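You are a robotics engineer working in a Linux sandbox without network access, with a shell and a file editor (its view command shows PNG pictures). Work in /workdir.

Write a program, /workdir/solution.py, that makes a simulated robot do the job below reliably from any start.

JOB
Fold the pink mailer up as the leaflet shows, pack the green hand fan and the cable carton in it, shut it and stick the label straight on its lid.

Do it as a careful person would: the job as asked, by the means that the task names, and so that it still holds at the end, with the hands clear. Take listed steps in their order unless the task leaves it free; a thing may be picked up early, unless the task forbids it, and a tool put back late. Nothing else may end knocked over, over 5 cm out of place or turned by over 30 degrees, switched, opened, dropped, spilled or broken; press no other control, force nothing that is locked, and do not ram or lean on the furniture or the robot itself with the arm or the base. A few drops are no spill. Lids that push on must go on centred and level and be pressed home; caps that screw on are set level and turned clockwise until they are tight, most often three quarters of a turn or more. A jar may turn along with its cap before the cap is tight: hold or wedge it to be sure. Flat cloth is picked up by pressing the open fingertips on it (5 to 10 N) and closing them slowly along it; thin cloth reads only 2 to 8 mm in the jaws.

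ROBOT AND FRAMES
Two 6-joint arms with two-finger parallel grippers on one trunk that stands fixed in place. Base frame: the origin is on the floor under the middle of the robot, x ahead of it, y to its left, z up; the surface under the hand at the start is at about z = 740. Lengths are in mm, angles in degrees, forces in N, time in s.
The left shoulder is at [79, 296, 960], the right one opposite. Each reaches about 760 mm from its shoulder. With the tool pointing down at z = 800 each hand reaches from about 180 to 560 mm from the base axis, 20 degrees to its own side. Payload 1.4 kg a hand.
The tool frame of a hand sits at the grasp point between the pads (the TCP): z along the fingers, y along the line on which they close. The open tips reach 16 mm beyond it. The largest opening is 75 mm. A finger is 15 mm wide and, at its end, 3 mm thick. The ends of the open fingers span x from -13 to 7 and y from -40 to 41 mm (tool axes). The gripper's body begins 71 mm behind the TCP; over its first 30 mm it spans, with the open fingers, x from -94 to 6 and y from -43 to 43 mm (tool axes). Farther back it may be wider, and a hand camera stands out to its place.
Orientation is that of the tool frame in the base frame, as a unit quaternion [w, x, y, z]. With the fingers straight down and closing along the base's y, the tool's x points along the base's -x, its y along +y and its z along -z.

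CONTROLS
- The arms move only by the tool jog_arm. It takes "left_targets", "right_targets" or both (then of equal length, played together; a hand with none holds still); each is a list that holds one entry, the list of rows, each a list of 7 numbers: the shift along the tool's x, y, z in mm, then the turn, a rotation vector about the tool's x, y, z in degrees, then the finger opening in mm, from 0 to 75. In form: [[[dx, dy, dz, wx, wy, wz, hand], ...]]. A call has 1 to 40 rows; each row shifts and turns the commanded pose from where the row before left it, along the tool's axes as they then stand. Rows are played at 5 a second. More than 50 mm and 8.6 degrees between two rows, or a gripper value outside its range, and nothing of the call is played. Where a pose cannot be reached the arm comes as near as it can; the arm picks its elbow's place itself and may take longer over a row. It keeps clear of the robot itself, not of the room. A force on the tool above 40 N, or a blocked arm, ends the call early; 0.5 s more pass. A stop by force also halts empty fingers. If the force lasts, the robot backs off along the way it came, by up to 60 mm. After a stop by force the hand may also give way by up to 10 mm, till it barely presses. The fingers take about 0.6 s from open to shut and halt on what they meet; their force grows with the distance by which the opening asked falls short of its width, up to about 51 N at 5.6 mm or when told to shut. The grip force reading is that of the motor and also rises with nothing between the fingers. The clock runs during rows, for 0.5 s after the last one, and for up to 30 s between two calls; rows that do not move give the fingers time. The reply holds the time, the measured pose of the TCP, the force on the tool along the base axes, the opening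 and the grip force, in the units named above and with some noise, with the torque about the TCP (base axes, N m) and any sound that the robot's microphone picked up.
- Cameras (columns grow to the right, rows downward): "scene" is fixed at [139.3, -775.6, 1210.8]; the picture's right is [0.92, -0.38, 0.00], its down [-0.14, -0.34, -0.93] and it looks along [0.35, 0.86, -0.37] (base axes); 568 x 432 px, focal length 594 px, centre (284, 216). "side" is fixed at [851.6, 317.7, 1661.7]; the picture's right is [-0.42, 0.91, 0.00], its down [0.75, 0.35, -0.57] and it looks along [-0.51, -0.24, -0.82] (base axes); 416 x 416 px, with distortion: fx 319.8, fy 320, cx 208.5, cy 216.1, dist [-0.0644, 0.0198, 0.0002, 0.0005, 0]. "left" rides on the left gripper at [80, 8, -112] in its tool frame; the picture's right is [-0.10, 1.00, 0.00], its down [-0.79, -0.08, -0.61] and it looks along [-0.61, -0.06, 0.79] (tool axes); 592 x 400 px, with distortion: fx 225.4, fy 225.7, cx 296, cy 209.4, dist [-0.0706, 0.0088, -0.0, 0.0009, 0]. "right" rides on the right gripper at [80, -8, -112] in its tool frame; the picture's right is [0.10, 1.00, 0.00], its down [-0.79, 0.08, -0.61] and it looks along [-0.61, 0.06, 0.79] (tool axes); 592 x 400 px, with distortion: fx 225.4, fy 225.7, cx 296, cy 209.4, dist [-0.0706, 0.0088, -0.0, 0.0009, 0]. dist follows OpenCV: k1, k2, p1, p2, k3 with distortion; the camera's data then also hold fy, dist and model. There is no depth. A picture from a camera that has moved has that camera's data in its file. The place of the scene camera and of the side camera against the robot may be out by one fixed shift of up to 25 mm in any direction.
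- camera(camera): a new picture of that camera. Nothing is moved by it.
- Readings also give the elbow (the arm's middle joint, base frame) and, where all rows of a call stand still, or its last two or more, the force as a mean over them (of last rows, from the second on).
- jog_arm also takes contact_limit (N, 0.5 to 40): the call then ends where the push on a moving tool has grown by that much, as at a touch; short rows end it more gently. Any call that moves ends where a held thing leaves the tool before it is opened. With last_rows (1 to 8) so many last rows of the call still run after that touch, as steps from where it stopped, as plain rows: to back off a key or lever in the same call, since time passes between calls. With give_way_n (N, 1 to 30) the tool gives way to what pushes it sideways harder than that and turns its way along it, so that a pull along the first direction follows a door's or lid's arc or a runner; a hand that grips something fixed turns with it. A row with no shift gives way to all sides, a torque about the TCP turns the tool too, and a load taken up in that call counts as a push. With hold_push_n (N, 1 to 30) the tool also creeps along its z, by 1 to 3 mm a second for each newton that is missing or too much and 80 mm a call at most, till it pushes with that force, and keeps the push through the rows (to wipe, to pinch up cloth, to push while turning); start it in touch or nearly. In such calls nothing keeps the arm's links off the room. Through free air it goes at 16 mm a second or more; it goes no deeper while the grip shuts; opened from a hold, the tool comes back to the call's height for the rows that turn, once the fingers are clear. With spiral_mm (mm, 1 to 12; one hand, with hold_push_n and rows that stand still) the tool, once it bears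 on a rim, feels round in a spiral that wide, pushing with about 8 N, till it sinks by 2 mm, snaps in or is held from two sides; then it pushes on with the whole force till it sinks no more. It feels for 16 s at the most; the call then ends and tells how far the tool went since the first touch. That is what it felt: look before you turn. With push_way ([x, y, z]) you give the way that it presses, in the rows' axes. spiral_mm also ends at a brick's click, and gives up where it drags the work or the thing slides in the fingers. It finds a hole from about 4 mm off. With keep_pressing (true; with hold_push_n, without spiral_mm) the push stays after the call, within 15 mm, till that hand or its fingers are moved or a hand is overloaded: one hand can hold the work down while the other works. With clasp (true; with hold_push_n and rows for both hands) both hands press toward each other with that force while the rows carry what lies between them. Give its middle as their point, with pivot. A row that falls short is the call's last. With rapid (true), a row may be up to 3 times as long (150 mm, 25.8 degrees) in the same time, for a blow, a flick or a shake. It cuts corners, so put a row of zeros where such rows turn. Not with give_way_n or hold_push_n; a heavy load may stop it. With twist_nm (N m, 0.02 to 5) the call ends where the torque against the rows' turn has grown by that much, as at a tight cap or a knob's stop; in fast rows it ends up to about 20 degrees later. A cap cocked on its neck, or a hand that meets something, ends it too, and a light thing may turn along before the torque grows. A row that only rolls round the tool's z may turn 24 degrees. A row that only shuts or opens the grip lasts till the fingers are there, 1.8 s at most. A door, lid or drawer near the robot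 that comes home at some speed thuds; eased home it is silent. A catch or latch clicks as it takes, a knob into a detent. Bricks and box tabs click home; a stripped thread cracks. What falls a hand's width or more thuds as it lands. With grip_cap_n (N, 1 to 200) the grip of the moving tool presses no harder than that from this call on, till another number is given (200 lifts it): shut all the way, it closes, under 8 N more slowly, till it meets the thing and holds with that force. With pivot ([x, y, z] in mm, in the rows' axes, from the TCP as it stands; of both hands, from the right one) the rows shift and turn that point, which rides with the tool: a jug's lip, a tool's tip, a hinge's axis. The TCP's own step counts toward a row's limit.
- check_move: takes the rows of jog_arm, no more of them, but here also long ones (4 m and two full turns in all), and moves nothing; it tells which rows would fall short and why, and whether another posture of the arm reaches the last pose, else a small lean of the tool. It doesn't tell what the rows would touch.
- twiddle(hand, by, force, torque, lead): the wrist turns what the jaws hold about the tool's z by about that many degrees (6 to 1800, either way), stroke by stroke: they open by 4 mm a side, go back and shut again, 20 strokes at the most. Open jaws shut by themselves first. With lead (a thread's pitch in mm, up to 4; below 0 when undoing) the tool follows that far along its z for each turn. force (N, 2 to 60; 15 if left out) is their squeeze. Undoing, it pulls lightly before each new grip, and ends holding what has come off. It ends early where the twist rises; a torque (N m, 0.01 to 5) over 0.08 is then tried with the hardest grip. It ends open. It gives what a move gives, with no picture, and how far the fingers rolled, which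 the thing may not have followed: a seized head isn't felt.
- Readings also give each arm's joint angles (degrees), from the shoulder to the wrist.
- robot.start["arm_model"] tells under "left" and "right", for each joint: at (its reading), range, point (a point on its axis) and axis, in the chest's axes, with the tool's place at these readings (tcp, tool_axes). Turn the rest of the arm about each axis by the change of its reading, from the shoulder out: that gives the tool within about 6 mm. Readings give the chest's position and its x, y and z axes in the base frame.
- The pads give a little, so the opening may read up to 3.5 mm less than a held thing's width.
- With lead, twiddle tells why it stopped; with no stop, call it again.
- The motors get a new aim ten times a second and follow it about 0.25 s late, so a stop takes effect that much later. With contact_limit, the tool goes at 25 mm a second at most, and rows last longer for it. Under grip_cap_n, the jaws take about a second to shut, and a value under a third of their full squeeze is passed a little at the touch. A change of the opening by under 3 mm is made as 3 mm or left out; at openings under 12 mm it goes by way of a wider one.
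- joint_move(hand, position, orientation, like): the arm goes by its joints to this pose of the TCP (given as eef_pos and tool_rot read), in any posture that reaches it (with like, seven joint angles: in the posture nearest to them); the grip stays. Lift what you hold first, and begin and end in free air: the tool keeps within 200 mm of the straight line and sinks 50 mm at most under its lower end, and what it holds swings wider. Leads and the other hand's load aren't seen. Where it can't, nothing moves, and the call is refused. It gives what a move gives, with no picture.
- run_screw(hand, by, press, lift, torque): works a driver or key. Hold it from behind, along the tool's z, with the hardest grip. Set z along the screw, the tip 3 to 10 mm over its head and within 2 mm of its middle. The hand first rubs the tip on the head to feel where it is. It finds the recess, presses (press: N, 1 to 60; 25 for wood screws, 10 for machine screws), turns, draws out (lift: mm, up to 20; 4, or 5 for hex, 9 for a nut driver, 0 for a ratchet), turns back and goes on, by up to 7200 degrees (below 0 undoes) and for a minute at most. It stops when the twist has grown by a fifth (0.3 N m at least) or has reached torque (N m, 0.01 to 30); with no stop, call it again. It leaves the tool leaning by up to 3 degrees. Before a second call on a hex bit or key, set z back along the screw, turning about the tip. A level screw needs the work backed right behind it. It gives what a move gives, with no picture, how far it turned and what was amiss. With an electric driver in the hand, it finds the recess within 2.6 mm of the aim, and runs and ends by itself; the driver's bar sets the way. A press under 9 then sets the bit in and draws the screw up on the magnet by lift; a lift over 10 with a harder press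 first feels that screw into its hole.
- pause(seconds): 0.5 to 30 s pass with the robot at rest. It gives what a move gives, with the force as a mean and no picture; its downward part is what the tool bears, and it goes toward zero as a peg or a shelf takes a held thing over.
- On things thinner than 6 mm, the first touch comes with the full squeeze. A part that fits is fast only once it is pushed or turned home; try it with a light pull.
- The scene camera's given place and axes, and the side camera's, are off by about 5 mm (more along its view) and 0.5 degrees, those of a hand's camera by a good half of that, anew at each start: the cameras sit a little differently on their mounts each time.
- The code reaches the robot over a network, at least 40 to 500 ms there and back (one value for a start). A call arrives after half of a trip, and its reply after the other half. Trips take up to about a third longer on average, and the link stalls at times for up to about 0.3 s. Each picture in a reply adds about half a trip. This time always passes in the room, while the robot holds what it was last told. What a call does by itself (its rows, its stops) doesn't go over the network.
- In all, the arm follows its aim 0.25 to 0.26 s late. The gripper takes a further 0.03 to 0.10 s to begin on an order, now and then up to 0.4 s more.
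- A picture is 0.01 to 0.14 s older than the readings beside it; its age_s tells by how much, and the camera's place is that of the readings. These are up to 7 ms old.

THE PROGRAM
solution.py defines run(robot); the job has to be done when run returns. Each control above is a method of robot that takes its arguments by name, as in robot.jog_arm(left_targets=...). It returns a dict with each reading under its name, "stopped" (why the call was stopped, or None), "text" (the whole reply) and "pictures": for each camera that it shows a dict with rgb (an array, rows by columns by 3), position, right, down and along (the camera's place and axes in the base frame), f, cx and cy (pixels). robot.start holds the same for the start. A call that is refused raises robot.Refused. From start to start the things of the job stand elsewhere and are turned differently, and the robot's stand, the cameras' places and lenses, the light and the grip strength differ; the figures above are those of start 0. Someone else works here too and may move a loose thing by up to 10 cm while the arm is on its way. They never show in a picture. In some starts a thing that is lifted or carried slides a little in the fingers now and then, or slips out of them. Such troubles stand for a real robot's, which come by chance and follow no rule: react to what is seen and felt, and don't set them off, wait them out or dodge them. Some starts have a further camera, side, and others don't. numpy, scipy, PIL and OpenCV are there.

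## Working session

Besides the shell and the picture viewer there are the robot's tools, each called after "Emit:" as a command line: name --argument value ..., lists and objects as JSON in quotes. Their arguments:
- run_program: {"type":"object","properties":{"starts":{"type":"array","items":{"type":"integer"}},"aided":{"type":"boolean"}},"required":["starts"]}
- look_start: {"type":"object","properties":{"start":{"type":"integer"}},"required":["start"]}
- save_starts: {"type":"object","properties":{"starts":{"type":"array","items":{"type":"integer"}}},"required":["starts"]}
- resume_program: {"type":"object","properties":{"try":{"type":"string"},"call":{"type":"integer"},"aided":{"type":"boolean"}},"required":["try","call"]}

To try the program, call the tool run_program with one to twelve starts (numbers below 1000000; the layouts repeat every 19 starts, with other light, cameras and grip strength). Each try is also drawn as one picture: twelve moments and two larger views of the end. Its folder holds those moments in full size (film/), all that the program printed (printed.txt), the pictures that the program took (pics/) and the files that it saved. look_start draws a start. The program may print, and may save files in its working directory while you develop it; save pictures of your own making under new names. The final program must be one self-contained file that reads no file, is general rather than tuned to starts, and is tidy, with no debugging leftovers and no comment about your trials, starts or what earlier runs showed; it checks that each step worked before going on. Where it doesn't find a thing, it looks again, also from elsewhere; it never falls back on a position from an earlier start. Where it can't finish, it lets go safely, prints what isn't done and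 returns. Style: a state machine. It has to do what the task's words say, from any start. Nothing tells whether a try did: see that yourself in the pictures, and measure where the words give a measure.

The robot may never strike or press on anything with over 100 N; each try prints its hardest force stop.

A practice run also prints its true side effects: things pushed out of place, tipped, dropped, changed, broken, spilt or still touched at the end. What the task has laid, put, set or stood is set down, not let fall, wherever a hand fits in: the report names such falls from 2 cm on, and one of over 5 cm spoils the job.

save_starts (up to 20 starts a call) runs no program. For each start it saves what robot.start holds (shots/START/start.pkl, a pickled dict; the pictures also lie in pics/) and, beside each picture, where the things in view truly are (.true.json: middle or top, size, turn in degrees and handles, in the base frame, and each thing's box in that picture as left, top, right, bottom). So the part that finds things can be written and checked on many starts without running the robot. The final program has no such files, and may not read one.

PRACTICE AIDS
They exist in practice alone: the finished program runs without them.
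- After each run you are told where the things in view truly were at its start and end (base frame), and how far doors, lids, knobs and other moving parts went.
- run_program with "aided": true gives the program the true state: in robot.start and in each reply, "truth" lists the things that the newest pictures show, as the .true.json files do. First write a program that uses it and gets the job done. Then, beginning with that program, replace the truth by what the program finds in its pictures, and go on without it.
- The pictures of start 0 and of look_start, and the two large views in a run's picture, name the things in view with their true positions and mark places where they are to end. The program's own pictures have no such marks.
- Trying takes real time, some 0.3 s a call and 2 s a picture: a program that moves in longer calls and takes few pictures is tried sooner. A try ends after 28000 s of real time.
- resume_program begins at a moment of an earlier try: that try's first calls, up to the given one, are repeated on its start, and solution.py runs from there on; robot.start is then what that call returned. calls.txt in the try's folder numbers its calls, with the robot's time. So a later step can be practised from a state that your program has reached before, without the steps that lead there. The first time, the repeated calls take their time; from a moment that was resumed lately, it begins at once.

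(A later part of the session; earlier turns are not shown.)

Emit:
run_program --starts '[133,134,136,137,139,142,144,147,148,149,150,151]' --aided true

```text
start 133: the program ran to its end; ended at 878 s after 612 calls; force stops 0; side effects: none; picture: runs/111_start133/film.png
truly, at the start (base frame, mm): pink mailer middle [327.0, -46.0, 741.0], turned -95.0 degrees; green hand fan middle [279.0, 425.0, 761.0], turned 143.0 degrees; pink mailer inside top [331.0, -46.0, 743.0], turned -95.0 degrees; cable carton middle [506.0, 403.0, 749.0], turned -171.0 degrees; label middle [492.0, -310.0, 815.0], turned -108.0 degrees; pink mailer left inner wall middle [348.0, 185.0, 741.0], turned to 0.0 degrees (shut 90.0, open 0.0); pink mailer left wall top middle [345.0, 145.0, 741.0], turned to 0.0 degrees (shut 90.0, open 0.0); pink mailer left outer wall middle [341.0, 104.0, 741.0], turned to 0.0 degrees (shut 90.0, open 0.0); pink mailer left front ear middle [242.0, 100.0, 741.0], turned to -0.0 degrees (shut 90.0, open 0.0); pink mailer front wall middle [228.0, -37.0, 741.0], turned to 0.0 degrees (shut 90.0, open 0.0); pink mailer left back ear middle [437.0, 82.0, 741.0], turned to 0.0 degrees (shut 90.0, open 0.0); pink mailer right front ear middle [217.0, -174.0, 741.0], turned to -0.0 degrees (shut 90.0, open 0.0); pink mailer right outer wall middle [313.0, -196.0, 741.0], turned to -0.0 degrees (shut 90.0, open 0.0); pink mailer right wall top middle [309.0, -237.0, 741.0], turned to 0.0 degrees (shut 90.0, open 0.0); pink mailer back wall middle [425.0, -55.0, 741.0], turned to -0.0 degrees (shut 90.0, open 0.0); pink mailer right back ear middle [411.0, -192.0, 741.0], turned to 0.0 degrees (shut 90.0, open 0.0)
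truly, at the end (base frame, mm): pink mailer middle [372.0, 127.0, 741.0], turned -91.0 degrees; label middle [378.0, 128.0, 816.0], turned -91.0 degrees; pink mailer right wall top middle [371.0, 17.0, 817.0], turned to 87.6 degrees (shut 90.0, open 0.0); pink mailer left wall top middle [374.0, 237.0, 817.0], turned to 89.7 degrees (shut 90.0, open 0.0); pink mailer right outer wall middle [371.0, 13.0, 779.0], turned to 89.6 degrees (shut 90.0, open 0.0); pink mailer left outer wall middle [374.0, 240.0, 779.0], turned to 89.6 degrees (shut 90.0, open 0.0); pink mailer right inner wall middle [371.0, 20.0, 780.0], turned to 91.9 degrees (shut 90.0, open 0.0); pink mailer right lid wing middle [372.0, 26.0, 786.0], turned to 92.3 degrees (shut 90.0, open 0.0); pink mailer left inner wall middle [374.0, 233.0, 780.0], turned to 89.8 degrees (shut 90.0, open 0.0); pink mailer lid middle [372.0, 127.0, 814.0], turned to 91.2 degrees (shut 90.0, open 0.0); pink mailer back wall middle [433.0, 126.0, 779.0], turned to 91.0 degrees (shut 90.0, open 0.0); pink mailer tuck flap middle [313.0, 128.0, 778.0], turned to 88.5 degrees (shut 90.0, open 0.0); pink mailer front wall middle [310.0, 128.0, 779.0], turned to 89.3 degrees (shut 90.0, open 0.0); label feeder middle [523.0, -320.0, 777.0], turned -109.0 degrees; mailer leaflet middle [761.0, -32.0, 873.0], turned -96.0 degrees
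truly, parts that move: pink mailer left inner wall turns from 90 (shut) to 0 (open) degrees: 0 at the start, 0 to 108.2 on the way, 89.8 at the end; pink mailer left wall top turns from 90 (shut) to 0 (open) degrees: 0 at the start, 0 to 99.5 on the way, 89.7 at the end; pink mailer left outer wall turns from 90 (shut) to 0 (open) degrees: 0 at the start, -0.1 to 90.3 on the way, 89.6 at the end; pink mailer left front ear turns from 90 (shut) to 0 (open) degrees: -0 at the start, -24.1 to 155.6 on the way, 89.5 at the end; pink mailer front wall turns from 90 (shut) to 0 (open) degrees: 0 at the start, 0 to 146.8 on the way, 89.3 at the end; pink mailer left back ear turns from 90 (shut) to 0 (open) degrees: 0 at the start, -33.9 to 150.6 on the way, 89.5 at the end; pink mailer right front ear turns from 90 (shut) to 0 (open) degrees: -0 at the start, -24.1 to 155.7 on the way, 90 at the end; pink mailer right outer wall turns from 90 (shut) to 0 (open) degrees: -0 at the start, -0.1 to 90.3 on the way, 89.6 at the end
done press_label t=878 0 troubles

start 134: the program ran to its end; ended at 908 s after 622 calls; force stops 0; side effects: none; picture: runs/111_start134/film.png
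truly, at the start (base frame, mm): pink mailer middle [367.0, -78.0, 741.0], turned -92.0 degrees; green hand fan middle [505.0, 377.0, 761.0], turned -164.0 degrees; pink mailer inside top [371.0, -78.0, 743.0], turned -92.0 degrees; cable carton middle [360.0, 300.0, 749.0], turned 2.0 degrees; label middle [452.0, -356.0, 815.0], turned -101.0 degrees; pink mailer left inner wall middle [376.0, 154.0, 741.0], turned to 0.0 degrees (shut 90.0, open 0.0); pink mailer left wall top middle [374.0, 114.0, 741.0], turned to 0.0 degrees (shut 90.0, open 0.0); pink mailer front wall middle [268.0, -74.0, 741.0], turned to 0.0 degrees (shut 90.0, open 0.0); pink mailer left outer wall middle [372.0, 73.0, 741.0], turned to 0.0 degrees (shut 90.0, open 0.0); pink mailer right front ear middle [264.0, -212.0, 741.0], turned to -0.0 degrees (shut 90.0, open 0.0); pink mailer right outer wall middle [361.0, -229.0, 741.0], turned to -0.0 degrees (shut 90.0, open 0.0); pink mailer left front ear middle [274.0, 63.0, 741.0], turned to -0.0 degrees (shut 90.0, open 0.0); pink mailer left back ear middle [470.0, 56.0, 741.0], turned to 0.0 degrees (shut 90.0, open 0.0); pink mailer right wall top middle [359.0, -270.0, 741.0], turned to 0.0 degrees (shut 90.0, open 0.0); pink mailer back wall middle [466.0, -82.0, 741.0], turned to -0.0 degrees (shut 90.0, open 0.0); pink mailer right back ear middle [459.0, -219.0, 741.0], turned to 0.0 degrees (shut 90.0, open 0.0)
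truly, at the end (base frame, mm): label middle [391.0, 114.0, 817.0], turned -94.0 degrees; pink mailer left wall top middle [390.0, 225.0, 816.0], turned to 90.4 degrees (shut 90.0, open 0.0); pink mailer right wall top middle [379.0, 5.0, 817.0], turned to 89.4 degrees (shut 90.0, open 0.0); pink mailer right outer wall middle [379.0, 1.0, 779.0], turned to 89.6 degrees (shut 90.0, open 0.0); pink mailer left outer wall middle [391.0, 228.0, 779.0], turned to 89.6 degrees (shut 90.0, open 0.0); pink mailer left lid wing middle [391.0, 216.0, 787.0], turned to 91.8 degrees (shut 90.0, open 0.0); pink mailer right lid wing middle [380.0, 14.0, 787.0], turned to 93.7 degrees (shut 90.0, open 0.0); pink mailer right inner wall middle [379.0, 8.0, 780.0], turned to 90.0 degrees (shut 90.0, open 0.0); pink mailer left inner wall middle [390.0, 221.0, 779.0], turned to 89.1 degrees (shut 90.0, open 0.0); pink mailer lid middle [385.0, 115.0, 815.0], turned to 90.4 degrees (shut 90.0, open 0.0); pink mailer back wall middle [445.0, 111.0, 779.0], turned to 91.0 degrees (shut 90.0, open 0.0); pink mailer tuck flap middle [326.0, 118.0, 779.0], turned to 89.2 degrees (shut 90.0, open 0.0); pink mailer front wall middle [323.0, 118.0, 779.0], turned to 89.3 degrees (shut 90.0, open 0.0); label feeder middle [484.0, -361.0, 777.0], turned -101.0 degrees
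truly, parts that move: pink mailer left inner wall turns from 90 (shut) to 0 (open) degrees: 0 at the start, 0 to 110.4 on the way, 89.1 at the end; pink mailer left wall top turns from 90 (shut) to 0 (open) degrees: 0 at the start, 0 to 99.3 on the way, 90.4 at the end; pink mailer front wall turns from 90 (shut) to 0 (open) degrees: 0 at the start, 0 to 144.2 on the way, 89.3 at the end; pink mailer left outer wall turns from 90 (shut) to 0 (open) degrees: 0 at the start, -0.1 to 90.3 on the way, 89.6 at the end; pink mailer right front ear turns from 90 (shut) to 0 (open) degrees: -0 at the start, -17.4 to 153.7 on the way, 89.9 at the end; pink mailer right outer wall turns from 90 (shut) to 0 (open) degrees: -0 at the start, -0.1 to 90.3 on the way, 89.6 at the end; pink mailer left front ear turns from 90 (shut) to 0 (open) degrees: -0 at the start, -17.4 to 159.8 on the way, 89.6 at the end; pink mailer left back ear turns from 90 (shut) to 0 (open) degrees: 0 at the start, -33.2 to 153.6 on the way, 89.6 at the end
done press_label t=908 0 troubles

start 136: the program ran to its end; ended at 999 s after 638 calls; force stops 0; side effects: none; picture: runs/111_start136/film.png
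truly, at the start (base frame, mm): pink mailer middle [410.0, 41.0, 742.0], turned -82.0 degrees; green hand fan middle [330.0, 285.0, 764.0], turned -86.0 degrees; pink mailer inside top [414.0, 41.0, 743.0], turned -82.0 degrees; cable carton middle [520.0, 351.0, 749.0], turned -24.0 degrees; label middle [478.0, -373.0, 815.0], turned -54.0 degrees; pink mailer right front ear middle [333.0, -110.0, 741.0], turned to 0.0 degrees (shut 90.0, open 0.0); pink mailer front wall middle [312.0, 26.0, 741.0], turned to 0.0 degrees (shut 90.0, open 0.0); pink mailer right outer wall middle [432.0, -108.0, 742.0], turned to -0.0 degrees (shut 90.0, open 0.0); pink mailer right wall top middle [438.0, -149.0, 742.0], turned to 0.0 degrees (shut 90.0, open 0.0); pink mailer left front ear middle [293.0, 163.0, 741.0], turned to -0.0 degrees (shut 90.0, open 0.0); pink mailer right inner wall middle [444.0, -189.0, 742.0], turned to 0.0 degrees (shut 90.0, open 0.0); pink mailer left outer wall middle [388.0, 190.0, 741.0], turned to -0.0 degrees (shut 90.0, open 0.0); pink mailer left wall top middle [382.0, 231.0, 741.0], turned to -0.0 degrees (shut 90.0, open 0.0); pink mailer right back ear middle [527.0, -81.0, 742.0], turned to -0.0 degrees (shut 90.0, open 0.0); pink mailer left inner wall middle [376.0, 270.0, 741.0], turned to -0.0 degrees (shut 90.0, open 0.0); pink mailer back wall middle [508.0, 55.0, 742.0], turned to -0.0 degrees (shut 90.0, open 0.0)
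truly, at the end (base frame, mm): label middle [409.0, 89.0, 816.0], turned -75.0 degrees; pink mailer right wall top middle [432.0, -17.0, 817.0], turned to 88.3 degrees (shut 90.0, open 0.0); pink mailer left wall top middle [373.0, 195.0, 816.0], turned to 90.7 degrees (shut 90.0, open 0.0); pink mailer right outer wall middle [433.0, -20.0, 779.0], turned to 89.6 degrees (shut 90.0, open 0.0); pink mailer left outer wall middle [372.0, 198.0, 779.0], turned to 89.6 degrees (shut 90.0, open 0.0); pink mailer right inner wall middle [431.0, -14.0, 780.0], turned to 91.2 degrees (shut 90.0, open 0.0); pink mailer right lid wing middle [431.0, -8.0, 786.0], turned to 92.4 degrees (shut 90.0, open 0.0); pink mailer left inner wall middle [374.0, 191.0, 779.0], turned to 88.8 degrees (shut 90.0, open 0.0); pink mailer lid middle [403.0, 89.0, 814.0], turned to 91.2 degrees (shut 90.0, open 0.0); pink mailer tuck flap middle [346.0, 73.0, 778.0], turned to 88.5 degrees (shut 90.0, open 0.0); pink mailer back wall middle [461.0, 105.0, 779.0], turned to 91.0 degrees (shut 90.0, open 0.0); pink mailer front wall middle [343.0, 72.0, 779.0], turned to 89.3 degrees (shut 90.0, open 0.0); label feeder middle [505.0, -354.0, 777.0], turned -54.0 degrees; mailer leaflet middle [871.0, 15.0, 873.0], turned -88.0 degrees
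truly, parts that move: pink mailer right front ear turns from 90 (shut) to 0 (open) degrees: 0 at the start, -13.5 to 153.8 on the way, 89.6 at the end; pink mailer front wall turns from 90 (shut) to 0 (open) degrees: 0 at the start, 0 to 142.7 on the way, 89.3 at the end; pink mailer right outer wall turns from 90 (shut) to 0 (open) degrees: -0 at the start, -0.1 to 90.3 on the way, 89.6 at the end; pink mailer right wall top turns from 90 (shut) to 0 (open) degrees: 0 at the start, 0 to 90.1 on the way, 88.3 at the end; pink mailer left front ear turns from 90 (shut) to 0 (open) degrees: -0 at the start, -13.5 to 155.2 on the way, 89.5 at the end; pink mailer right inner wall turns from 90 (shut) to 0 (open) degrees: 0 at the start, 0 to 111.1 on the way, 91.2 at the end; pink mailer left outer wall turns from 90 (shut) to 0 (open) degrees: -0 at the start, -0.1 to 90.3 on the way, 89.6 at the end; pink mailer left wall top turns from 90 (shut) to 0 (open) degrees: -0 at the start, -0 to 99.5 on the way, 90.7 at the end
done press_label t=998 0 troubles

start 137: the program ran to its end; ended at 903 s after 620 calls; force stops 0; side effects: none; picture: runs/111_start137/film.png
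truly, at the start (base frame, mm): pink mailer middle [395.0, -92.0, 741.0], turned -120.0 degrees; green hand fan middle [449.0, 422.0, 761.0], turned -127.0 degrees; pink mailer inside top [399.0, -94.0, 743.0], turned -120.0 degrees; cable carton middle [436.0, 246.0, 749.0], turned -107.0 degrees; label middle [497.0, -419.0, 815.0], turned -99.0 degrees; pink mailer front wall middle [310.0, -42.0, 741.0], turned to 0.0 degrees (shut 90.0, open 0.0); pink mailer right front ear middle [242.0, -162.0, 741.0], turned to -0.0 degrees (shut 90.0, open 0.0); pink mailer right outer wall middle [320.0, -222.0, 741.0], turned to -0.0 degrees (shut 90.0, open 0.0); pink mailer right wall top middle [300.0, -258.0, 741.0], turned to 0.0 degrees (shut 90.0, open 0.0); pink mailer back wall middle [481.0, -141.0, 741.0], turned to -0.0 degrees (shut 90.0, open 0.0); pink mailer right back ear middle [412.0, -260.0, 741.0], turned to 0.0 degrees (shut 90.0, open 0.0); pink mailer right inner wall middle [280.0, -293.0, 741.0], turned to 0.0 degrees (shut 90.0, open 0.0); pink mailer left front ear middle [379.0, 76.0, 741.0], turned to -0.0 degrees (shut 90.0, open 0.0); pink mailer left outer wall middle [471.0, 39.0, 741.0], turned to 0.0 degrees (shut 90.0, open 0.0); pink mailer left back ear middle [549.0, -21.0, 741.0], turned to 0.0 degrees (shut 90.0, open 0.0); pink mailer left wall top middle [491.0, 75.0, 741.0], turned to 0.0 degrees (shut 90.0, open 0.0)
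truly, at the end (base frame, mm): label middle [391.0, 41.0, 817.0], turned -92.0 degrees; pink mailer left wall top middle [387.0, 152.0, 816.0], turned to 90.5 degrees (shut 90.0, open 0.0); pink mailer right wall top middle [385.0, -68.0, 817.0], turned to 89.5 degrees (shut 90.0, open 0.0); pink mailer left outer wall middle [387.0, 156.0, 779.0], turned to 89.6 degrees (shut 90.0, open 0.0); pink mailer right outer wall middle [384.0, -71.0, 779.0], turned to 89.6 degrees (shut 90.0, open 0.0); pink mailer left inner wall middle [387.0, 148.0, 779.0], turned to 89.0 degrees (shut 90.0, open 0.0); pink mailer right lid wing middle [386.0, -59.0, 787.0], turned to 92.0 degrees (shut 90.0, open 0.0); pink mailer right inner wall middle [385.0, -64.0, 780.0], turned to 90.0 degrees (shut 90.0, open 0.0); pink mailer lid middle [386.0, 42.0, 815.0], turned to 90.3 degrees (shut 90.0, open 0.0); pink mailer tuck flap middle [327.0, 43.0, 780.0], turned to 89.4 degrees (shut 90.0, open 0.0); pink mailer back wall middle [447.0, 41.0, 779.0], turned to 91.0 degrees (shut 90.0, open 0.0); pink mailer front wall middle [324.0, 43.0, 779.0], turned to 89.3 degrees (shut 90.0, open 0.0); label feeder middle [529.0, -424.0, 777.0], turned -99.0 degrees
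truly, parts that move: pink mailer front wall turns from 90 (shut) to 0 (open) degrees: 0 at the start, 0 to 148.1 on the way, 89.3 at the end; pink mailer right front ear turns from 90 (shut) to 0 (open) degrees: -0 at the start, -27.8 to 155.6 on the way, 89.5 at the end; pink mailer right outer wall turns from 90 (shut) to 0 (open) degrees: -0 at the start, -0.1 to 90.3 on the way, 89.6 at the end; pink mailer right wall top turns from 90 (shut) to 0 (open) degrees: 0 at the start, 0 to 91.2 on the way, 89.5 at the end; pink mailer back wall turns from 90 (shut) to 0 (open) degrees: -0 at the start, -1.2 to 150.4 on the way, 91 at the end; pink mailer right back ear turns from 90 (shut) to 0 (open) degrees: 0 at the start, -35.6 to 156 on the way, 90 at the end; pink mailer right inner wall turns from 90 (shut) to 0 (open) degrees: 0 at the start, 0 to 111.9 on the way, 90 at the end; pink mailer left front ear turns from 90 (shut) to 0 (open) degrees: -0 at the start, -27.8 to 154.4 on the way, 89.5 at the end
done press_label t=903 0 troubles

start 139: the program ran to its end; ended at 1097 s after 750 calls; force stops 0; side effects: none; picture: runs/111_start139/film.png
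truly, at the start (base frame, mm): pink mailer middle [430.0, -28.0, 741.0], turned -84.0 degrees; green hand fan middle [728.0, 237.0, 761.0], turned 166.0 degrees; pink mailer inside top [434.0, -28.0, 743.0], turned -84.0 degrees; cable carton middle [593.0, 243.0, 749.0], turned -65.0 degrees; label middle [632.0, -412.0, 815.0], turned -70.0 degrees; pink mailer right front ear middle [346.0, -175.0, 741.0], turned to -0.0 degrees (shut 90.0, open 0.0); pink mailer right outer wall middle [444.0, -179.0, 741.0], turned to -0.0 degrees (shut 90.0, open 0.0); pink mailer right wall top middle [448.0, -219.0, 741.0], turned to 0.0 degrees (shut 90.0, open 0.0); pink mailer right inner wall middle [452.0, -259.0, 741.0], turned to 0.0 degrees (shut 90.0, open 0.0); pink mailer front wall middle [331.0, -38.0, 741.0], turned to 0.0 degrees (shut 90.0, open 0.0); pink mailer right back ear middle [540.0, -156.0, 741.0], turned to 0.0 degrees (shut 90.0, open 0.0); pink mailer back wall middle [528.0, -19.0, 741.0], turned to -0.0 degrees (shut 90.0, open 0.0); pink mailer left front ear middle [319.0, 99.0, 741.0], turned to -0.0 degrees (shut 90.0, open 0.0); pink mailer right lid wing middle [638.0, -139.0, 741.0], turned to 0.0 degrees (shut 90.0, open 0.0); pink mailer left inner wall middle [407.0, 203.0, 741.0], turned to 0.0 degrees (shut 90.0, open 0.0); pink mailer left outer wall middle [415.0, 122.0, 741.0], turned to 0.0 degrees (shut 90.0, open 0.0)
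truly, at the end (base frame, mm): label middle [386.0, 4.0, 817.0], turned -92.0 degrees; pink mailer left wall top middle [381.0, 113.0, 816.0], turned to 93.4 degrees (shut 90.0, open 0.0); pink mailer right wall top middle [377.0, -107.0, 816.0], turned to 92.9 degrees (shut 90.0, open 0.0); pink mailer left outer wall middle [381.0, 116.0, 779.0], turned to 89.7 degrees (shut 90.0, open 0.0); pink mailer left lid wing middle [382.0, 104.0, 787.0], turned to 92.2 degrees (shut 90.0, open 0.0); pink mailer left inner wall middle [381.0, 109.0, 779.0], turned to 86.0 degrees (shut 90.0, open 0.0); pink mailer right outer wall middle [377.0, -111.0, 779.0], turned to 89.7 degrees (shut 90.0, open 0.0); pink mailer right lid wing middle [378.0, -98.0, 787.0], turned to 93.2 degrees (shut 90.0, open 0.0); pink mailer right inner wall middle [377.0, -104.0, 779.0], turned to 86.6 degrees (shut 90.0, open 0.0); pink mailer lid middle [379.0, 3.0, 815.0], turned to 90.6 degrees (shut 90.0, open 0.0); pink mailer back wall middle [440.0, 2.0, 779.0], turned to 90.9 degrees (shut 90.0, open 0.0); pink mailer tuck flap middle [320.0, 4.0, 779.0], turned to 89.1 degrees (shut 90.0, open 0.0); pink mailer front wall middle [317.0, 4.0, 779.0], turned to 89.4 degrees (shut 90.0, open 0.0); label feeder middle [662.0, -401.0, 777.0], turned -70.0 degrees
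truly, parts that move: pink mailer right front ear turns from 90 (shut) to 0 (open) degrees: -0 at the start, -26.4 to 151.4 on the way, 90 at the end; pink mailer right outer wall turns from 90 (shut) to 0 (open) degrees: -0 at the start, -0.1 to 90.3 on the way, 89.7 at the end; pink mailer right wall top turns from 90 (shut) to 0 (open) degrees: 0 at the start, 0 to 94.1 on the way, 92.9 at the end; pink mailer right inner wall turns from 90 (shut) to 0 (open) degrees: 0 at the start, 0 to 111.1 on the way, 86.6 at the end; pink mailer front wall turns from 90 (shut) to 0 (open) degrees: 0 at the start, 0 to 147.7 on the way, 89.4 at the end; pink mailer right back ear turns from 90 (shut) to 0 (open) degrees: 0 at the start, -34 to 152.3 on the way, 90 at the end; pink mailer back wall turns from 90 (shut) to 0 (open) degrees: -0 at the start, -1.2 to 149.9 on the way, 90.9 at the end; pink mailer left front ear turns from 90 (shut) to 0 (open) degrees: -0 at the start, -26.4 to 155.7 on the way, 89.6 at the end
done press_label t=1096 8 troubles

start 142: the program ran to its end; ended at 1076 s after 674 calls; force stops 0; side effects: none; picture: runs/111_start142/film.png
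truly, at the start (base frame, mm): pink mailer middle [251.0, -68.0, 741.0], turned -90.0 degrees; green hand fan middle [313.0, 449.0, 761.0], turned -39.0 degrees; pink mailer inside top [255.0, -68.0, 743.0], turned -90.0 degrees; cable carton middle [358.0, 255.0, 749.0], turned -149.0 degrees; label middle [498.0, -370.0, 815.0], turned -63.0 degrees; pink mailer left wall top middle [253.0, 124.0, 741.0], turned to 0.0 degrees (shut 90.0, open 0.0); pink mailer left inner wall middle [253.0, 164.0, 741.0], turned to 0.0 degrees (shut 90.0, open 0.0); pink mailer left outer wall middle [252.0, 83.0, 741.0], turned to 0.0 degrees (shut 90.0, open 0.0); pink mailer back wall middle [351.0, -68.0, 741.0], turned to -0.0 degrees (shut 90.0, open 0.0); pink mailer left back ear middle [350.0, 69.0, 741.0], turned to 0.0 degrees (shut 90.0, open 0.0); pink mailer right back ear middle [348.0, -206.0, 741.0], turned to 0.0 degrees (shut 90.0, open 0.0); pink mailer right outer wall middle [250.0, -219.0, 741.0], turned to -0.0 degrees (shut 90.0, open 0.0); pink mailer right wall top middle [250.0, -259.0, 741.0], turned to 0.0 degrees (shut 90.0, open 0.0); pink mailer lid middle [448.0, -69.0, 741.0], turned to -0.0 degrees (shut 90.0, open 0.0); pink mailer right lid wing middle [447.0, -199.0, 741.0], turned to 0.0 degrees (shut 90.0, open 0.0); pink mailer left front ear middle [155.0, 71.0, 741.0], turned to -0.0 degrees (shut 90.0, open 0.0)
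truly, at the end (base frame, mm): label middle [407.0, 73.0, 820.0], turned -73.0 degrees; pink mailer left wall top middle [367.0, 177.0, 816.0], turned to 90.7 degrees (shut 90.0, open 0.0); pink mailer right wall top middle [435.0, -33.0, 817.0], turned to 89.2 degrees (shut 90.0, open 0.0); pink mailer left outer wall middle [366.0, 181.0, 779.0], turned to 89.6 degrees (shut 90.0, open 0.0); pink mailer right outer wall middle [436.0, -36.0, 779.0], turned to 89.6 degrees (shut 90.0, open 0.0); pink mailer right lid wing middle [431.0, -23.0, 790.0], turned to 94.0 degrees (shut 90.0, open 0.0); pink mailer right inner wall middle [433.0, -29.0, 780.0], turned to 90.2 degrees (shut 90.0, open 0.0); pink mailer lid middle [401.0, 73.0, 818.0], turned to 87.7 degrees (shut 90.0, open 0.0); pink mailer tuck flap middle [345.0, 54.0, 785.0], turned to 92.0 degrees (shut 90.0, open 0.0); pink mailer back wall middle [459.0, 91.0, 779.0], turned to 90.9 degrees (shut 90.0, open 0.0); pink mailer front wall middle [342.0, 54.0, 779.0], turned to 89.3 degrees (shut 90.0, open 0.0); label feeder middle [527.0, -355.0, 777.0], turned -62.0 degrees; mailer leaflet middle [742.0, 63.0, 873.0], turned -84.0 degrees
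truly, parts that move: pink mailer left wall top turns from 90 (shut) to 0 (open) degrees: 0 at the start, 0 to 99.2 on the way, 90.7 at the end; pink mailer left inner wall turns from 90 (shut) to 0 (open) degrees: 0 at the start, 0 to 102.6 on the way, 88.6 at the end; pink mailer left outer wall turns from 90 (shut) to 0 (open) degrees: 0 at the start, -0.1 to 90.3 on the way, 89.6 at the end; pink mailer back wall turns from 90 (shut) to 0 (open) degrees: -0 at the start, -1.2 to 151.3 on the way, 90.9 at the end; pink mailer left back ear turns from 90 (shut) to 0 (open) degrees: 0 at the start, -39.5 to 153.4 on the way, 89.6 at the end; pink mailer right back ear turns from 90 (shut) to 0 (open) degrees: 0 at the start, -39.5 to 157.6 on the way, 90 at the end; pink mailer right outer wall turns from 90 (shut) to 0 (open) degrees: -0 at the start, -0.1 to 90.3 on the way, 89.6 at the end; pink mailer right wall top turns from 90 (shut) to 0 (open) degrees: 0 at the start, 0 to 91.1 on the way, 89.2 at the end
done press_label t=1076 2 troubles

start 144: the program ran to its end; ended at 1054 s after 681 calls; force stops 0; side effects: none; picture: runs/111_start144/film.png
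truly, at the start (base frame, mm): pink mailer middle [301.0, -20.0, 741.0], turned -79.0 degrees; green hand fan middle [408.0, 396.0, 761.0], turned -162.0 degrees; pink mailer inside top [305.0, -19.0, 743.0], turned -79.0 degrees; cable carton middle [619.0, 236.0, 749.0], turned 30.0 degrees; label middle [469.0, -449.0, 815.0], turned -67.0 degrees; pink mailer right outer wall middle [330.0, -168.0, 741.0], turned to -0.0 degrees (shut 90.0, open 0.0); pink mailer left back ear middle [370.0, 134.0, 741.0], turned to 0.0 degrees (shut 90.0, open 0.0); pink mailer left wall top middle [264.0, 169.0, 741.0], turned to 0.0 degrees (shut 90.0, open 0.0); pink mailer left inner wall middle [256.0, 208.0, 741.0], turned to 0.0 degrees (shut 90.0, open 0.0); pink mailer right front ear middle [231.0, -173.0, 741.0], turned to -0.0 degrees (shut 90.0, open 0.0); pink mailer left outer wall middle [272.0, 129.0, 741.0], turned to 0.0 degrees (shut 90.0, open 0.0); pink mailer right wall top middle [338.0, -208.0, 741.0], turned to 0.0 degrees (shut 90.0, open 0.0); pink mailer right back ear middle [423.0, -136.0, 741.0], turned to 0.0 degrees (shut 90.0, open 0.0); pink mailer front wall middle [204.0, -39.0, 741.0], turned to 0.0 degrees (shut 90.0, open 0.0); pink mailer left lid wing middle [468.0, 146.0, 741.0], turned to 0.0 degrees (shut 90.0, open 0.0); pink mailer right inner wall middle [345.0, -247.0, 741.0], turned to 0.0 degrees (shut 90.0, open 0.0)
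truly, at the end (base frame, mm): label middle [372.0, 12.0, 816.0], turned -71.0 degrees; pink mailer left wall top middle [330.0, 116.0, 817.0], turned to 90.1 degrees (shut 90.0, open 0.0); pink mailer right wall top middle [402.0, -92.0, 816.0], turned to 92.3 degrees (shut 90.0, open 0.0); pink mailer left outer wall middle [329.0, 119.0, 779.0], turned to 89.6 degrees (shut 90.0, open 0.0); pink mailer right outer wall middle [403.0, -95.0, 779.0], turned to 89.6 degrees (shut 90.0, open 0.0); pink mailer left inner wall middle [331.0, 112.0, 780.0], turned to 89.4 degrees (shut 90.0, open 0.0); pink mailer right inner wall middle [401.0, -89.0, 779.0], turned to 87.1 degrees (shut 90.0, open 0.0); pink mailer right lid wing middle [400.0, -83.0, 786.0], turned to 92.8 degrees (shut 90.0, open 0.0); pink mailer lid middle [366.0, 12.0, 814.0], turned to 91.3 degrees (shut 90.0, open 0.0); pink mailer back wall middle [424.0, 32.0, 779.0], turned to 91.0 degrees (shut 90.0, open 0.0); pink mailer tuck flap middle [310.0, -7.0, 778.0], turned to 88.4 degrees (shut 90.0, open 0.0); pink mailer front wall middle [308.0, -8.0, 779.0], turned to 89.4 degrees (shut 90.0, open 0.0); label feeder middle [499.0, -437.0, 777.0], turned -67.0 degrees; mailer leaflet middle [823.0, 18.0, 873.0], turned -80.0 degrees
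truly, parts that move: pink mailer right outer wall turns from 90 (shut) to 0 (open) degrees: -0 at the start, -0.1 to 90.3 on the way, 89.6 at the end; pink mailer left back ear turns from 90 (shut) to 0 (open) degrees: 0 at the start, -36.9 to 152.5 on the way, 89.5 at the end; pink mailer left wall top turns from 90 (shut) to 0 (open) degrees: 0 at the start, 0 to 99.5 on the way, 90.1 at the end; pink mailer left inner wall turns from 90 (shut) to 0 (open) degrees: 0 at the start, 0 to 110.7 on the way, 89.4 at the end; pink mailer right front ear turns from 90 (shut) to 0 (open) degrees: -0 at the start, -22.5 to 151.2 on the way, 89.6 at the end; pink mailer left outer wall turns from 90 (shut) to 0 (open) degrees: 0 at the start, -0.1 to 90.3 on the way, 89.6 at the end; pink mailer right wall top turns from 90 (shut) to 0 (open) degrees: 0 at the start, 0 to 94.3 on the way, 92.3 at the end; pink mailer right back ear turns from 90 (shut) to 0 (open) degrees: 0 at the start, -36.9 to 154 on the way, 90 at the end
done press_label t=1054 1 troubles

start 147: the program ran to its end; ended at 1048 s after 601 calls; force stops 0; side effects: none; picture: runs/111_start147/film.png
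truly, at the start (base frame, mm): pink mailer middle [351.0, 18.0, 741.0], turned -56.0 degrees; green hand fan middle [257.0, 363.0, 761.0], turned 169.0 degrees; pink mailer inside top [355.0, 20.0, 743.0], turned -56.0 degrees; cable carton middle [427.0, 356.0, 749.0], turned 126.0 degrees; label middle [546.0, -324.0, 815.0], turned -67.0 degrees; pink mailer front wall middle [269.0, -36.0, 742.0], turned to -0.0 degrees (shut 90.0, open 0.0); pink mailer right front ear middle [346.0, -151.0, 742.0], turned to -0.0 degrees (shut 90.0, open 0.0); pink mailer left wall top middle [245.0, 178.0, 742.0], turned to -0.0 degrees (shut 90.0, open 0.0); pink mailer left outer wall middle [268.0, 144.0, 742.0], turned to 0.0 degrees (shut 90.0, open 0.0); pink mailer left inner wall middle [223.0, 212.0, 741.0], turned to 0.0 degrees (shut 90.0, open 0.0); pink mailer left back ear middle [357.0, 187.0, 741.0], turned to 0.0 degrees (shut 90.0, open 0.0); pink mailer left front ear middle [194.0, 79.0, 742.0], turned to -0.0 degrees (shut 90.0, open 0.0); pink mailer right outer wall middle [435.0, -108.0, 741.0], turned to 0.0 degrees (shut 90.0, open 0.0); pink mailer right wall top middle [458.0, -142.0, 741.0], turned to 0.0 degrees (shut 90.0, open 0.0); pink mailer back wall middle [434.0, 73.0, 741.0], turned to 0.0 degrees (shut 90.0, open 0.0); pink mailer left lid wing middle [443.0, 235.0, 741.0], turned to 0.0 degrees (shut 90.0, open 0.0)
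truly, at the end (base frame, mm): label middle [378.0, 40.0, 816.0], turned -91.0 degrees; pink mailer left wall top middle [374.0, 148.0, 816.0], turned to 90.8 degrees (shut 90.0, open 0.0); pink mailer right wall top middle [371.0, -73.0, 817.0], turned to 89.3 degrees (shut 90.0, open 0.0); pink mailer left outer wall middle [374.0, 151.0, 779.0], turned to 89.6 degrees (shut 90.0, open 0.0); pink mailer left inner wall middle [374.0, 144.0, 779.0], turned to 88.7 degrees (shut 90.0, open 0.0); pink mailer left lid wing middle [375.0, 137.0, 786.0], turned to 94.2 degrees (shut 90.0, open 0.0); pink mailer right outer wall middle [371.0, -76.0, 779.0], turned to 89.6 degrees (shut 90.0, open 0.0); pink mailer right inner wall middle [371.0, -69.0, 780.0], turned to 90.2 degrees (shut 90.0, open 0.0); pink mailer right lid wing middle [373.0, -63.0, 786.0], turned to 94.0 degrees (shut 90.0, open 0.0); pink mailer lid middle [373.0, 37.0, 814.0], turned to 91.2 degrees (shut 90.0, open 0.0); pink mailer back wall middle [433.0, 37.0, 779.0], turned to 91.0 degrees (shut 90.0, open 0.0); pink mailer tuck flap middle [314.0, 38.0, 778.0], turned to 88.5 degrees (shut 90.0, open 0.0); pink mailer front wall middle [311.0, 38.0, 779.0], turned to 89.3 degrees (shut 90.0, open 0.0); label feeder middle [577.0, -311.0, 777.0], turned -67.0 degrees; mailer leaflet middle [804.0, -82.0, 873.0], turned -85.0 degrees
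truly, parts that move: pink mailer front wall turns from 90 (shut) to 0 (open) degrees: -0 at the start, -0 to 146.5 on the way, 89.3 at the end; pink mailer right front ear turns from 90 (shut) to 0 (open) degrees: -0 at the start, -23.3 to 150.3 on the way, 90 at the end; pink mailer left wall top turns from 90 (shut) to 0 (open) degrees: -0 at the start, -0 to 99.5 on the way, 90.8 at the end; pink mailer left outer wall turns from 90 (shut) to 0 (open) degrees: 0 at the start, -0.1 to 90.3 on the way, 89.6 at the end; pink mailer left inner wall turns from 90 (shut) to 0 (open) degrees: 0 at the start, 0 to 107.2 on the way, 88.7 at the end; pink mailer left back ear turns from 90 (shut) to 0 (open) degrees: 0 at the start, -36.3 to 156.8 on the way, 89.6 at the end; pink mailer left front ear turns from 90 (shut) to 0 (open) degrees: -0 at the start, -23.3 to 152.9 on the way, 89.5 at the end; pink mailer right outer wall turns from 90 (shut) to 0 (open) degrees: 0 at the start, -0.1 to 90.3 on the way, 89.6 at the end
done press_label t=1047 0 troubles

start 148: the program ran to its end; ended at 995 s after 650 calls; force stops 0; side effects: none; picture: runs/111_start148/film.png
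truly, at the start (base frame, mm): pink mailer middle [427.0, -104.0, 741.0], turned -97.0 degrees; green hand fan middle [533.0, 200.0, 761.0], turned -5.0 degrees; pink mailer inside top [431.0, -105.0, 743.0], turned -97.0 degrees; cable carton middle [346.0, 206.0, 749.0], turned -7.0 degrees; label middle [650.0, -397.0, 815.0], turned -119.0 degrees; pink mailer left front ear middle [347.0, 44.0, 741.0], turned to -0.0 degrees (shut 90.0, open 0.0); pink mailer front wall middle [329.0, -92.0, 741.0], turned to 0.0 degrees (shut 90.0, open 0.0); pink mailer right front ear middle [314.0, -229.0, 741.0], turned to -0.0 degrees (shut 90.0, open 0.0); pink mailer left outer wall middle [445.0, 46.0, 741.0], turned to -0.0 degrees (shut 90.0, open 0.0); pink mailer left wall top middle [450.0, 86.0, 741.0], turned to 0.0 degrees (shut 90.0, open 0.0); pink mailer left inner wall middle [455.0, 126.0, 741.0], turned to 0.0 degrees (shut 90.0, open 0.0); pink mailer right outer wall middle [409.0, -254.0, 741.0], turned to -0.0 degrees (shut 90.0, open 0.0); pink mailer right wall top middle [404.0, -295.0, 741.0], turned to 0.0 degrees (shut 90.0, open 0.0); pink mailer right inner wall middle [399.0, -335.0, 741.0], turned to 0.0 degrees (shut 90.0, open 0.0); pink mailer back wall middle [526.0, -116.0, 741.0], turned to -0.0 degrees (shut 90.0, open 0.0); pink mailer left back ear middle [541.0, 21.0, 741.0], turned to 0.0 degrees (shut 90.0, open 0.0)
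truly, at the end (base frame, mm): label middle [389.0, 7.0, 816.0], turned -92.0 degrees; pink mailer left wall top middle [385.0, 118.0, 816.0], turned to 91.1 degrees (shut 90.0, open 0.0); pink mailer right wall top middle [382.0, -102.0, 817.0], turned to 88.8 degrees (shut 90.0, open 0.0); pink mailer left outer wall middle [385.0, 121.0, 779.0], turned to 89.6 degrees (shut 90.0, open 0.0); pink mailer right outer wall middle [382.0, -106.0, 779.0], turned to 89.6 degrees (shut 90.0, open 0.0); pink mailer left lid wing middle [386.0, 109.0, 786.0], turned to 91.8 degrees (shut 90.0, open 0.0); pink mailer left inner wall middle [384.0, 114.0, 779.0], turned to 88.4 degrees (shut 90.0, open 0.0); pink mailer right inner wall middle [382.0, -99.0, 780.0], turned to 90.7 degrees (shut 90.0, open 0.0); pink mailer right lid wing middle [383.0, -93.0, 786.0], turned to 93.2 degrees (shut 90.0, open 0.0); pink mailer lid middle [383.0, 8.0, 814.0], turned to 91.2 degrees (shut 90.0, open 0.0); pink mailer back wall middle [444.0, 7.0, 779.0], turned to 91.0 degrees (shut 90.0, open 0.0); pink mailer tuck flap middle [324.0, 9.0, 778.0], turned to 88.5 degrees (shut 90.0, open 0.0); pink mailer front wall middle [321.0, 9.0, 779.0], turned to 89.3 degrees (shut 90.0, open 0.0); label feeder middle [678.0, -413.0, 777.0], turned -120.0 degrees
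truly, parts that move: pink mailer left front ear turns from 90 (shut) to 0 (open) degrees: -0 at the start, -21.1 to 153 on the way, 89.6 at the end; pink mailer front wall turns from 90 (shut) to 0 (open) degrees: 0 at the start, -0.1 to 145.7 on the way, 89.3 at the end; pink mailer right front ear turns from 90 (shut) to 0 (open) degrees: -0 at the start, -21.1 to 149.9 on the way, 90 at the end; pink mailer left outer wall turns from 90 (shut) to 0 (open) degrees: -0 at the start, -0.1 to 90.3 on the way, 89.6 at the end; pink mailer left wall top turns from 90 (shut) to 0 (open) degrees: 0 at the start, 0 to 99.4 on the way, 91.1 at the end; pink mailer left inner wall turns from 90 (shut) to 0 (open) degrees: 0 at the start, 0 to 109.3 on the way, 88.4 at the end; pink mailer right outer wall turns from 90 (shut) to 0 (open) degrees: -0 at the start, -0.1 to 90.3 on the way, 89.6 at the end; pink mailer right wall top turns from 90 (shut) to 0 (open) degrees: 0 at the start, 0 to 90.5 on the way, 88.8 at the end
done press_label t=995 0 troubles

start 149: the program ran to its end; ended at 909 s after 599 calls; force stops 0; side effects: none; picture: runs/111_start149/film.png
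truly, at the start (base frame, mm): pink mailer middle [319.0, -138.0, 741.0], turned -101.0 degrees; green hand fan middle [451.0, 196.0, 761.0], turned -20.0 degrees; pink mailer inside top [323.0, -139.0, 743.0], turned -101.0 degrees; cable carton middle [315.0, 374.0, 749.0], turned -121.0 degrees; label middle [441.0, -435.0, 815.0], turned -107.0 degrees; pink mailer right outer wall middle [291.0, -286.0, 741.0], turned to -0.0 degrees (shut 90.0, open 0.0); pink mailer right back ear middle [389.0, -292.0, 741.0], turned to 0.0 degrees (shut 90.0, open 0.0); pink mailer back wall middle [416.0, -157.0, 741.0], turned to -0.0 degrees (shut 90.0, open 0.0); pink mailer right wall top middle [283.0, -327.0, 741.0], turned to 0.0 degrees (shut 90.0, open 0.0); pink mailer right front ear middle [197.0, -255.0, 741.0], turned to -0.0 degrees (shut 90.0, open 0.0); pink mailer front wall middle [222.0, -120.0, 741.0], turned to 0.0 degrees (shut 90.0, open 0.0); pink mailer right inner wall middle [275.0, -366.0, 741.0], turned to 0.0 degrees (shut 90.0, open 0.0); pink mailer left front ear middle [249.0, 15.0, 741.0], turned to -0.0 degrees (shut 90.0, open 0.0); pink mailer right lid wing middle [487.0, -303.0, 741.0], turned to 0.0 degrees (shut 90.0, open 0.0); pink mailer lid middle [512.0, -175.0, 741.0], turned to -0.0 degrees (shut 90.0, open 0.0); pink mailer left wall top middle [355.0, 50.0, 741.0], turned to -0.0 degrees (shut 90.0, open 0.0)
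truly, at the end (base frame, mm): label middle [387.0, 49.0, 816.0], turned -93.0 degrees; pink mailer left wall top middle [382.0, 160.0, 817.0], turned to 89.9 degrees (shut 90.0, open 0.0); pink mailer right wall top middle [377.0, -60.0, 817.0], turned to 88.4 degrees (shut 90.0, open 0.0); pink mailer left outer wall middle [382.0, 164.0, 779.0], turned to 89.6 degrees (shut 90.0, open 0.0); pink mailer right outer wall middle [377.0, -63.0, 779.0], turned to 89.6 degrees (shut 90.0, open 0.0); pink mailer left inner wall middle [382.0, 156.0, 780.0], turned to 89.6 degrees (shut 90.0, open 0.0); pink mailer right inner wall middle [377.0, -56.0, 780.0], turned to 91.1 degrees (shut 90.0, open 0.0); pink mailer right lid wing middle [379.0, -51.0, 786.0], turned to 92.5 degrees (shut 90.0, open 0.0); pink mailer lid middle [380.0, 50.0, 814.0], turned to 91.2 degrees (shut 90.0, open 0.0); pink mailer back wall middle [440.0, 49.0, 779.0], turned to 91.0 degrees (shut 90.0, open 0.0); pink mailer tuck flap middle [321.0, 51.0, 778.0], turned to 88.5 degrees (shut 90.0, open 0.0); pink mailer front wall middle [318.0, 51.0, 779.0], turned to 89.3 degrees (shut 90.0, open 0.0); label feeder middle [473.0, -444.0, 777.0], turned -107.0 degrees; mailer leaflet middle [789.0, -113.0, 873.0], turned -79.0 degrees
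truly, parts that move: pink mailer right outer wall turns from 90 (shut) to 0 (open) degrees: -0 at the start, -0.1 to 90.3 on the way, 89.6 at the end; pink mailer right back ear turns from 90 (shut) to 0 (open) degrees: 0 at the start, -37.3 to 158.6 on the way, 90 at the end; pink mailer back wall turns from 90 (shut) to 0 (open) degrees: -0 at the start, -1.2 to 150.8 on the way, 91 at the end; pink mailer right wall top turns from 90 (shut) to 0 (open) degrees: 0 at the start, 0 to 90.3 on the way, 88.4 at the end; pink mailer right front ear turns from 90 (shut) to 0 (open) degrees: -0 at the start, -24.3 to 152.1 on the way, 90 at the end; pink mailer front wall turns from 90 (shut) to 0 (open) degrees: 0 at the start, 0 to 146.9 on the way, 89.3 at the end; pink mailer right inner wall turns from 90 (shut) to 0 (open) degrees: 0 at the start, 0 to 110.5 on the way, 91.1 at the end; pink mailer left front ear turns from 90 (shut) to 0 (open) degrees: -0 at the start, -24.3 to 154.6 on the way, 89.5 at the end
done press_label t=909 0 troubles

start 150: the program ran to its end; ended at 906 s after 641 calls; force stops 0; side effects: none; picture: runs/111_start150/film.png
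truly, at the start (base frame, mm): pink mailer middle [369.0, 75.0, 741.0], turned -88.0 degrees; green hand fan middle [432.0, 439.0, 761.0], turned -150.0 degrees; pink mailer inside top [373.0, 76.0, 743.0], turned -88.0 degrees; cable carton middle [605.0, 401.0, 749.0], turned -83.0 degrees; label middle [514.0, -243.0, 815.0], turned -90.0 degrees; pink mailer right front ear middle [277.0, -66.0, 741.0], turned to -0.0 degrees (shut 90.0, open 0.0); pink mailer right outer wall middle [375.0, -75.0, 741.0], turned to -0.0 degrees (shut 90.0, open 0.0); pink mailer right wall top middle [377.0, -116.0, 741.0], turned to 0.0 degrees (shut 90.0, open 0.0); pink mailer front wall middle [270.0, 71.0, 741.0], turned to 0.0 degrees (shut 90.0, open 0.0); pink mailer right inner wall middle [378.0, -156.0, 741.0], turned to 0.0 degrees (shut 90.0, open 0.0); pink mailer right back ear middle [472.0, -58.0, 741.0], turned to 0.0 degrees (shut 90.0, open 0.0); pink mailer back wall middle [468.0, 80.0, 741.0], turned to -0.0 degrees (shut 90.0, open 0.0); pink mailer left inner wall middle [359.0, 307.0, 741.0], turned to 0.0 degrees (shut 90.0, open 0.0); pink mailer left front ear middle [265.0, 209.0, 741.0], turned to -0.0 degrees (shut 90.0, open 0.0); pink mailer left wall top middle [361.0, 267.0, 741.0], turned to 0.0 degrees (shut 90.0, open 0.0); pink mailer left outer wall middle [363.0, 226.0, 741.0], turned to 0.0 degrees (shut 90.0, open 0.0)
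truly, at the end (base frame, mm): label middle [372.0, 133.0, 816.0], turned -91.0 degrees; pink mailer left wall top middle [368.0, 243.0, 817.0], turned to 89.9 degrees (shut 90.0, open 0.0); pink mailer right wall top middle [368.0, 22.0, 816.0], turned to 91.9 degrees (shut 90.0, open 0.0); pink mailer left outer wall middle [368.0, 246.0, 779.0], turned to 89.6 degrees (shut 90.0, open 0.0); pink mailer right outer wall middle [368.0, 19.0, 779.0], turned to 89.6 degrees (shut 90.0, open 0.0); pink mailer left lid wing middle [369.0, 233.0, 786.0], turned to 92.9 degrees (shut 90.0, open 0.0); pink mailer left inner wall middle [368.0, 239.0, 780.0], turned to 89.5 degrees (shut 90.0, open 0.0); pink mailer right lid wing middle [369.0, 31.0, 786.0], turned to 92.0 degrees (shut 90.0, open 0.0); pink mailer right inner wall middle [368.0, 26.0, 779.0], turned to 87.6 degrees (shut 90.0, open 0.0); pink mailer lid middle [368.0, 132.0, 814.0], turned to 91.2 degrees (shut 90.0, open 0.0); pink mailer back wall middle [429.0, 132.0, 779.0], turned to 91.0 degrees (shut 90.0, open 0.0); pink mailer tuck flap middle [309.0, 132.0, 778.0], turned to 88.5 degrees (shut 90.0, open 0.0); pink mailer front wall middle [306.0, 132.0, 779.0], turned to 89.3 degrees (shut 90.0, open 0.0); label feeder middle [547.0, -243.0, 777.0], turned -91.0 degrees
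truly, parts that move: pink mailer right front ear turns from 90 (shut) to 0 (open) degrees: -0 at the start, -22.9 to 156.2 on the way, 90 at the end; pink mailer right outer wall turns from 90 (shut) to 0 (open) degrees: -0 at the start, -0.1 to 90.3 on the way, 89.6 at the end; pink mailer right wall top turns from 90 (shut) to 0 (open) degrees: 0 at the start, 0 to 92.9 on the way, 91.9 at the end; pink mailer front wall turns from 90 (shut) to 0 (open) degrees: 0 at the start, 0 to 146.4 on the way, 89.3 at the end; pink mailer right inner wall turns from 90 (shut) to 0 (open) degrees: 0 at the start, -0.1 to 111.4 on the way, 87.6 at the end; pink mailer right back ear turns from 90 (shut) to 0 (open) degrees: 0 at the start, -33.4 to 157.6 on the way, 90 at the end; pink mailer back wall turns from 90 (shut) to 0 (open) degrees: -0 at the start, -1.2 to 149.8 on the way, 91 at the end; pink mailer left inner wall turns from 90 (shut) to 0 (open) degrees: 0 at the start, 0 to 109.8 on the way, 89.5 at the end
done press_label t=906 0 troubles

start 151: the program ran to its end; ended at 830 s after 601 calls; force stops 0; side effects: none; picture: runs/111_start151/film.png
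truly, at the start (base frame, mm): pink mailer middle [307.0, 45.0, 741.0], turned -85.0 degrees; green hand fan middle [309.0, 414.0, 761.0], turned -179.0 degrees; pink mailer inside top [311.0, 46.0, 743.0], turned -85.0 degrees; cable carton middle [580.0, 373.0, 749.0], turned 159.0 degrees; label middle [508.0, -278.0, 815.0], turned -109.0 degrees; pink mailer left wall top middle [291.0, 236.0, 741.0], turned to 0.0 degrees (shut 90.0, open 0.0); pink mailer left inner wall middle [288.0, 277.0, 741.0], turned to 0.0 degrees (shut 90.0, open 0.0); pink mailer left outer wall middle [294.0, 196.0, 741.0], turned to 0.0 degrees (shut 90.0, open 0.0); pink mailer right front ear middle [220.0, -100.0, 741.0], turned to -0.0 degrees (shut 90.0, open 0.0); pink mailer right outer wall middle [319.0, -105.0, 741.0], turned to -0.0 degrees (shut 90.0, open 0.0); pink mailer front wall middle [208.0, 37.0, 741.0], turned to 0.0 degrees (shut 90.0, open 0.0); pink mailer left back ear middle [393.0, 190.0, 741.0], turned to 0.0 degrees (shut 90.0, open 0.0); pink mailer right wall top middle [322.0, -146.0, 741.0], turned to 0.0 degrees (shut 90.0, open 0.0); pink mailer left front ear middle [198.0, 175.0, 741.0], turned to -0.0 degrees (shut 90.0, open 0.0); pink mailer right inner wall middle [325.0, -186.0, 741.0], turned to 0.0 degrees (shut 90.0, open 0.0); pink mailer right back ear middle [415.0, -84.0, 741.0], turned to 0.0 degrees (shut 90.0, open 0.0)
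truly, at the end (base frame, mm): label middle [382.0, 127.0, 816.0], turned -92.0 degrees; pink mailer left wall top middle [379.0, 237.0, 816.0], turned to 90.5 degrees (shut 90.0, open 0.0); pink mailer right wall top middle [376.0, 16.0, 817.0], turned to 89.7 degrees (shut 90.0, open 0.0); pink mailer left outer wall middle [379.0, 240.0, 779.0], turned to 89.6 degrees (shut 90.0, open 0.0); pink mailer right outer wall middle [376.0, 13.0, 779.0], turned to 89.6 degrees (shut 90.0, open 0.0); pink mailer left inner wall middle [379.0, 233.0, 779.0], turned to 88.9 degrees (shut 90.0, open 0.0); pink mailer right lid wing middle [378.0, 26.0, 786.0], turned to 92.3 degrees (shut 90.0, open 0.0); pink mailer right inner wall middle [376.0, 20.0, 780.0], turned to 89.7 degrees (shut 90.0, open 0.0); pink mailer lid middle [378.0, 127.0, 814.0], turned to 91.2 degrees (shut 90.0, open 0.0); pink mailer back wall middle [438.0, 126.0, 779.0], turned to 91.0 degrees (shut 90.0, open 0.0); pink mailer tuck flap middle [319.0, 127.0, 778.0], turned to 88.5 degrees (shut 90.0, open 0.0); pink mailer front wall middle [316.0, 127.0, 779.0], turned to 89.3 degrees (shut 90.0, open 0.0); label feeder middle [540.0, -288.0, 777.0], turned -109.0 degrees; mailer leaflet middle [813.0, -24.0, 873.0], turned -81.0 degrees
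truly, parts that move: pink mailer left wall top turns from 90 (shut) to 0 (open) degrees: 0 at the start, 0 to 99.4 on the way, 90.5 at the end; pink mailer left inner wall turns from 90 (shut) to 0 (open) degrees: 0 at the start, 0 to 108.1 on the way, 88.9 at the end; pink mailer left outer wall turns from 90 (shut) to 0 (open) degrees: 0 at the start, -0.1 to 90.3 on the way, 89.6 at the end; pink mailer right front ear turns from 90 (shut) to 0 (open) degrees: -0 at the start, -22.6 to 154.5 on the way, 90 at the end; pink mailer right outer wall turns from 90 (shut) to 0 (open) degrees: -0 at the start, -0.1 to 90.3 on the way, 89.6 at the end; pink mailer front wall turns from 90 (shut) to 0 (open) degrees: 0 at the start, 0 to 146.3 on the way, 89.3 at the end; pink mailer left back ear turns from 90 (shut) to 0 (open) degrees: 0 at the start, -32.6 to 152.3 on the way, 89.5 at the end; pink mailer right wall top turns from 90 (shut) to 0 (open) degrees: 0 at the start, 0 to 91.1 on the way, 89.7 at the end
done press_label t=830 2 troubles
```

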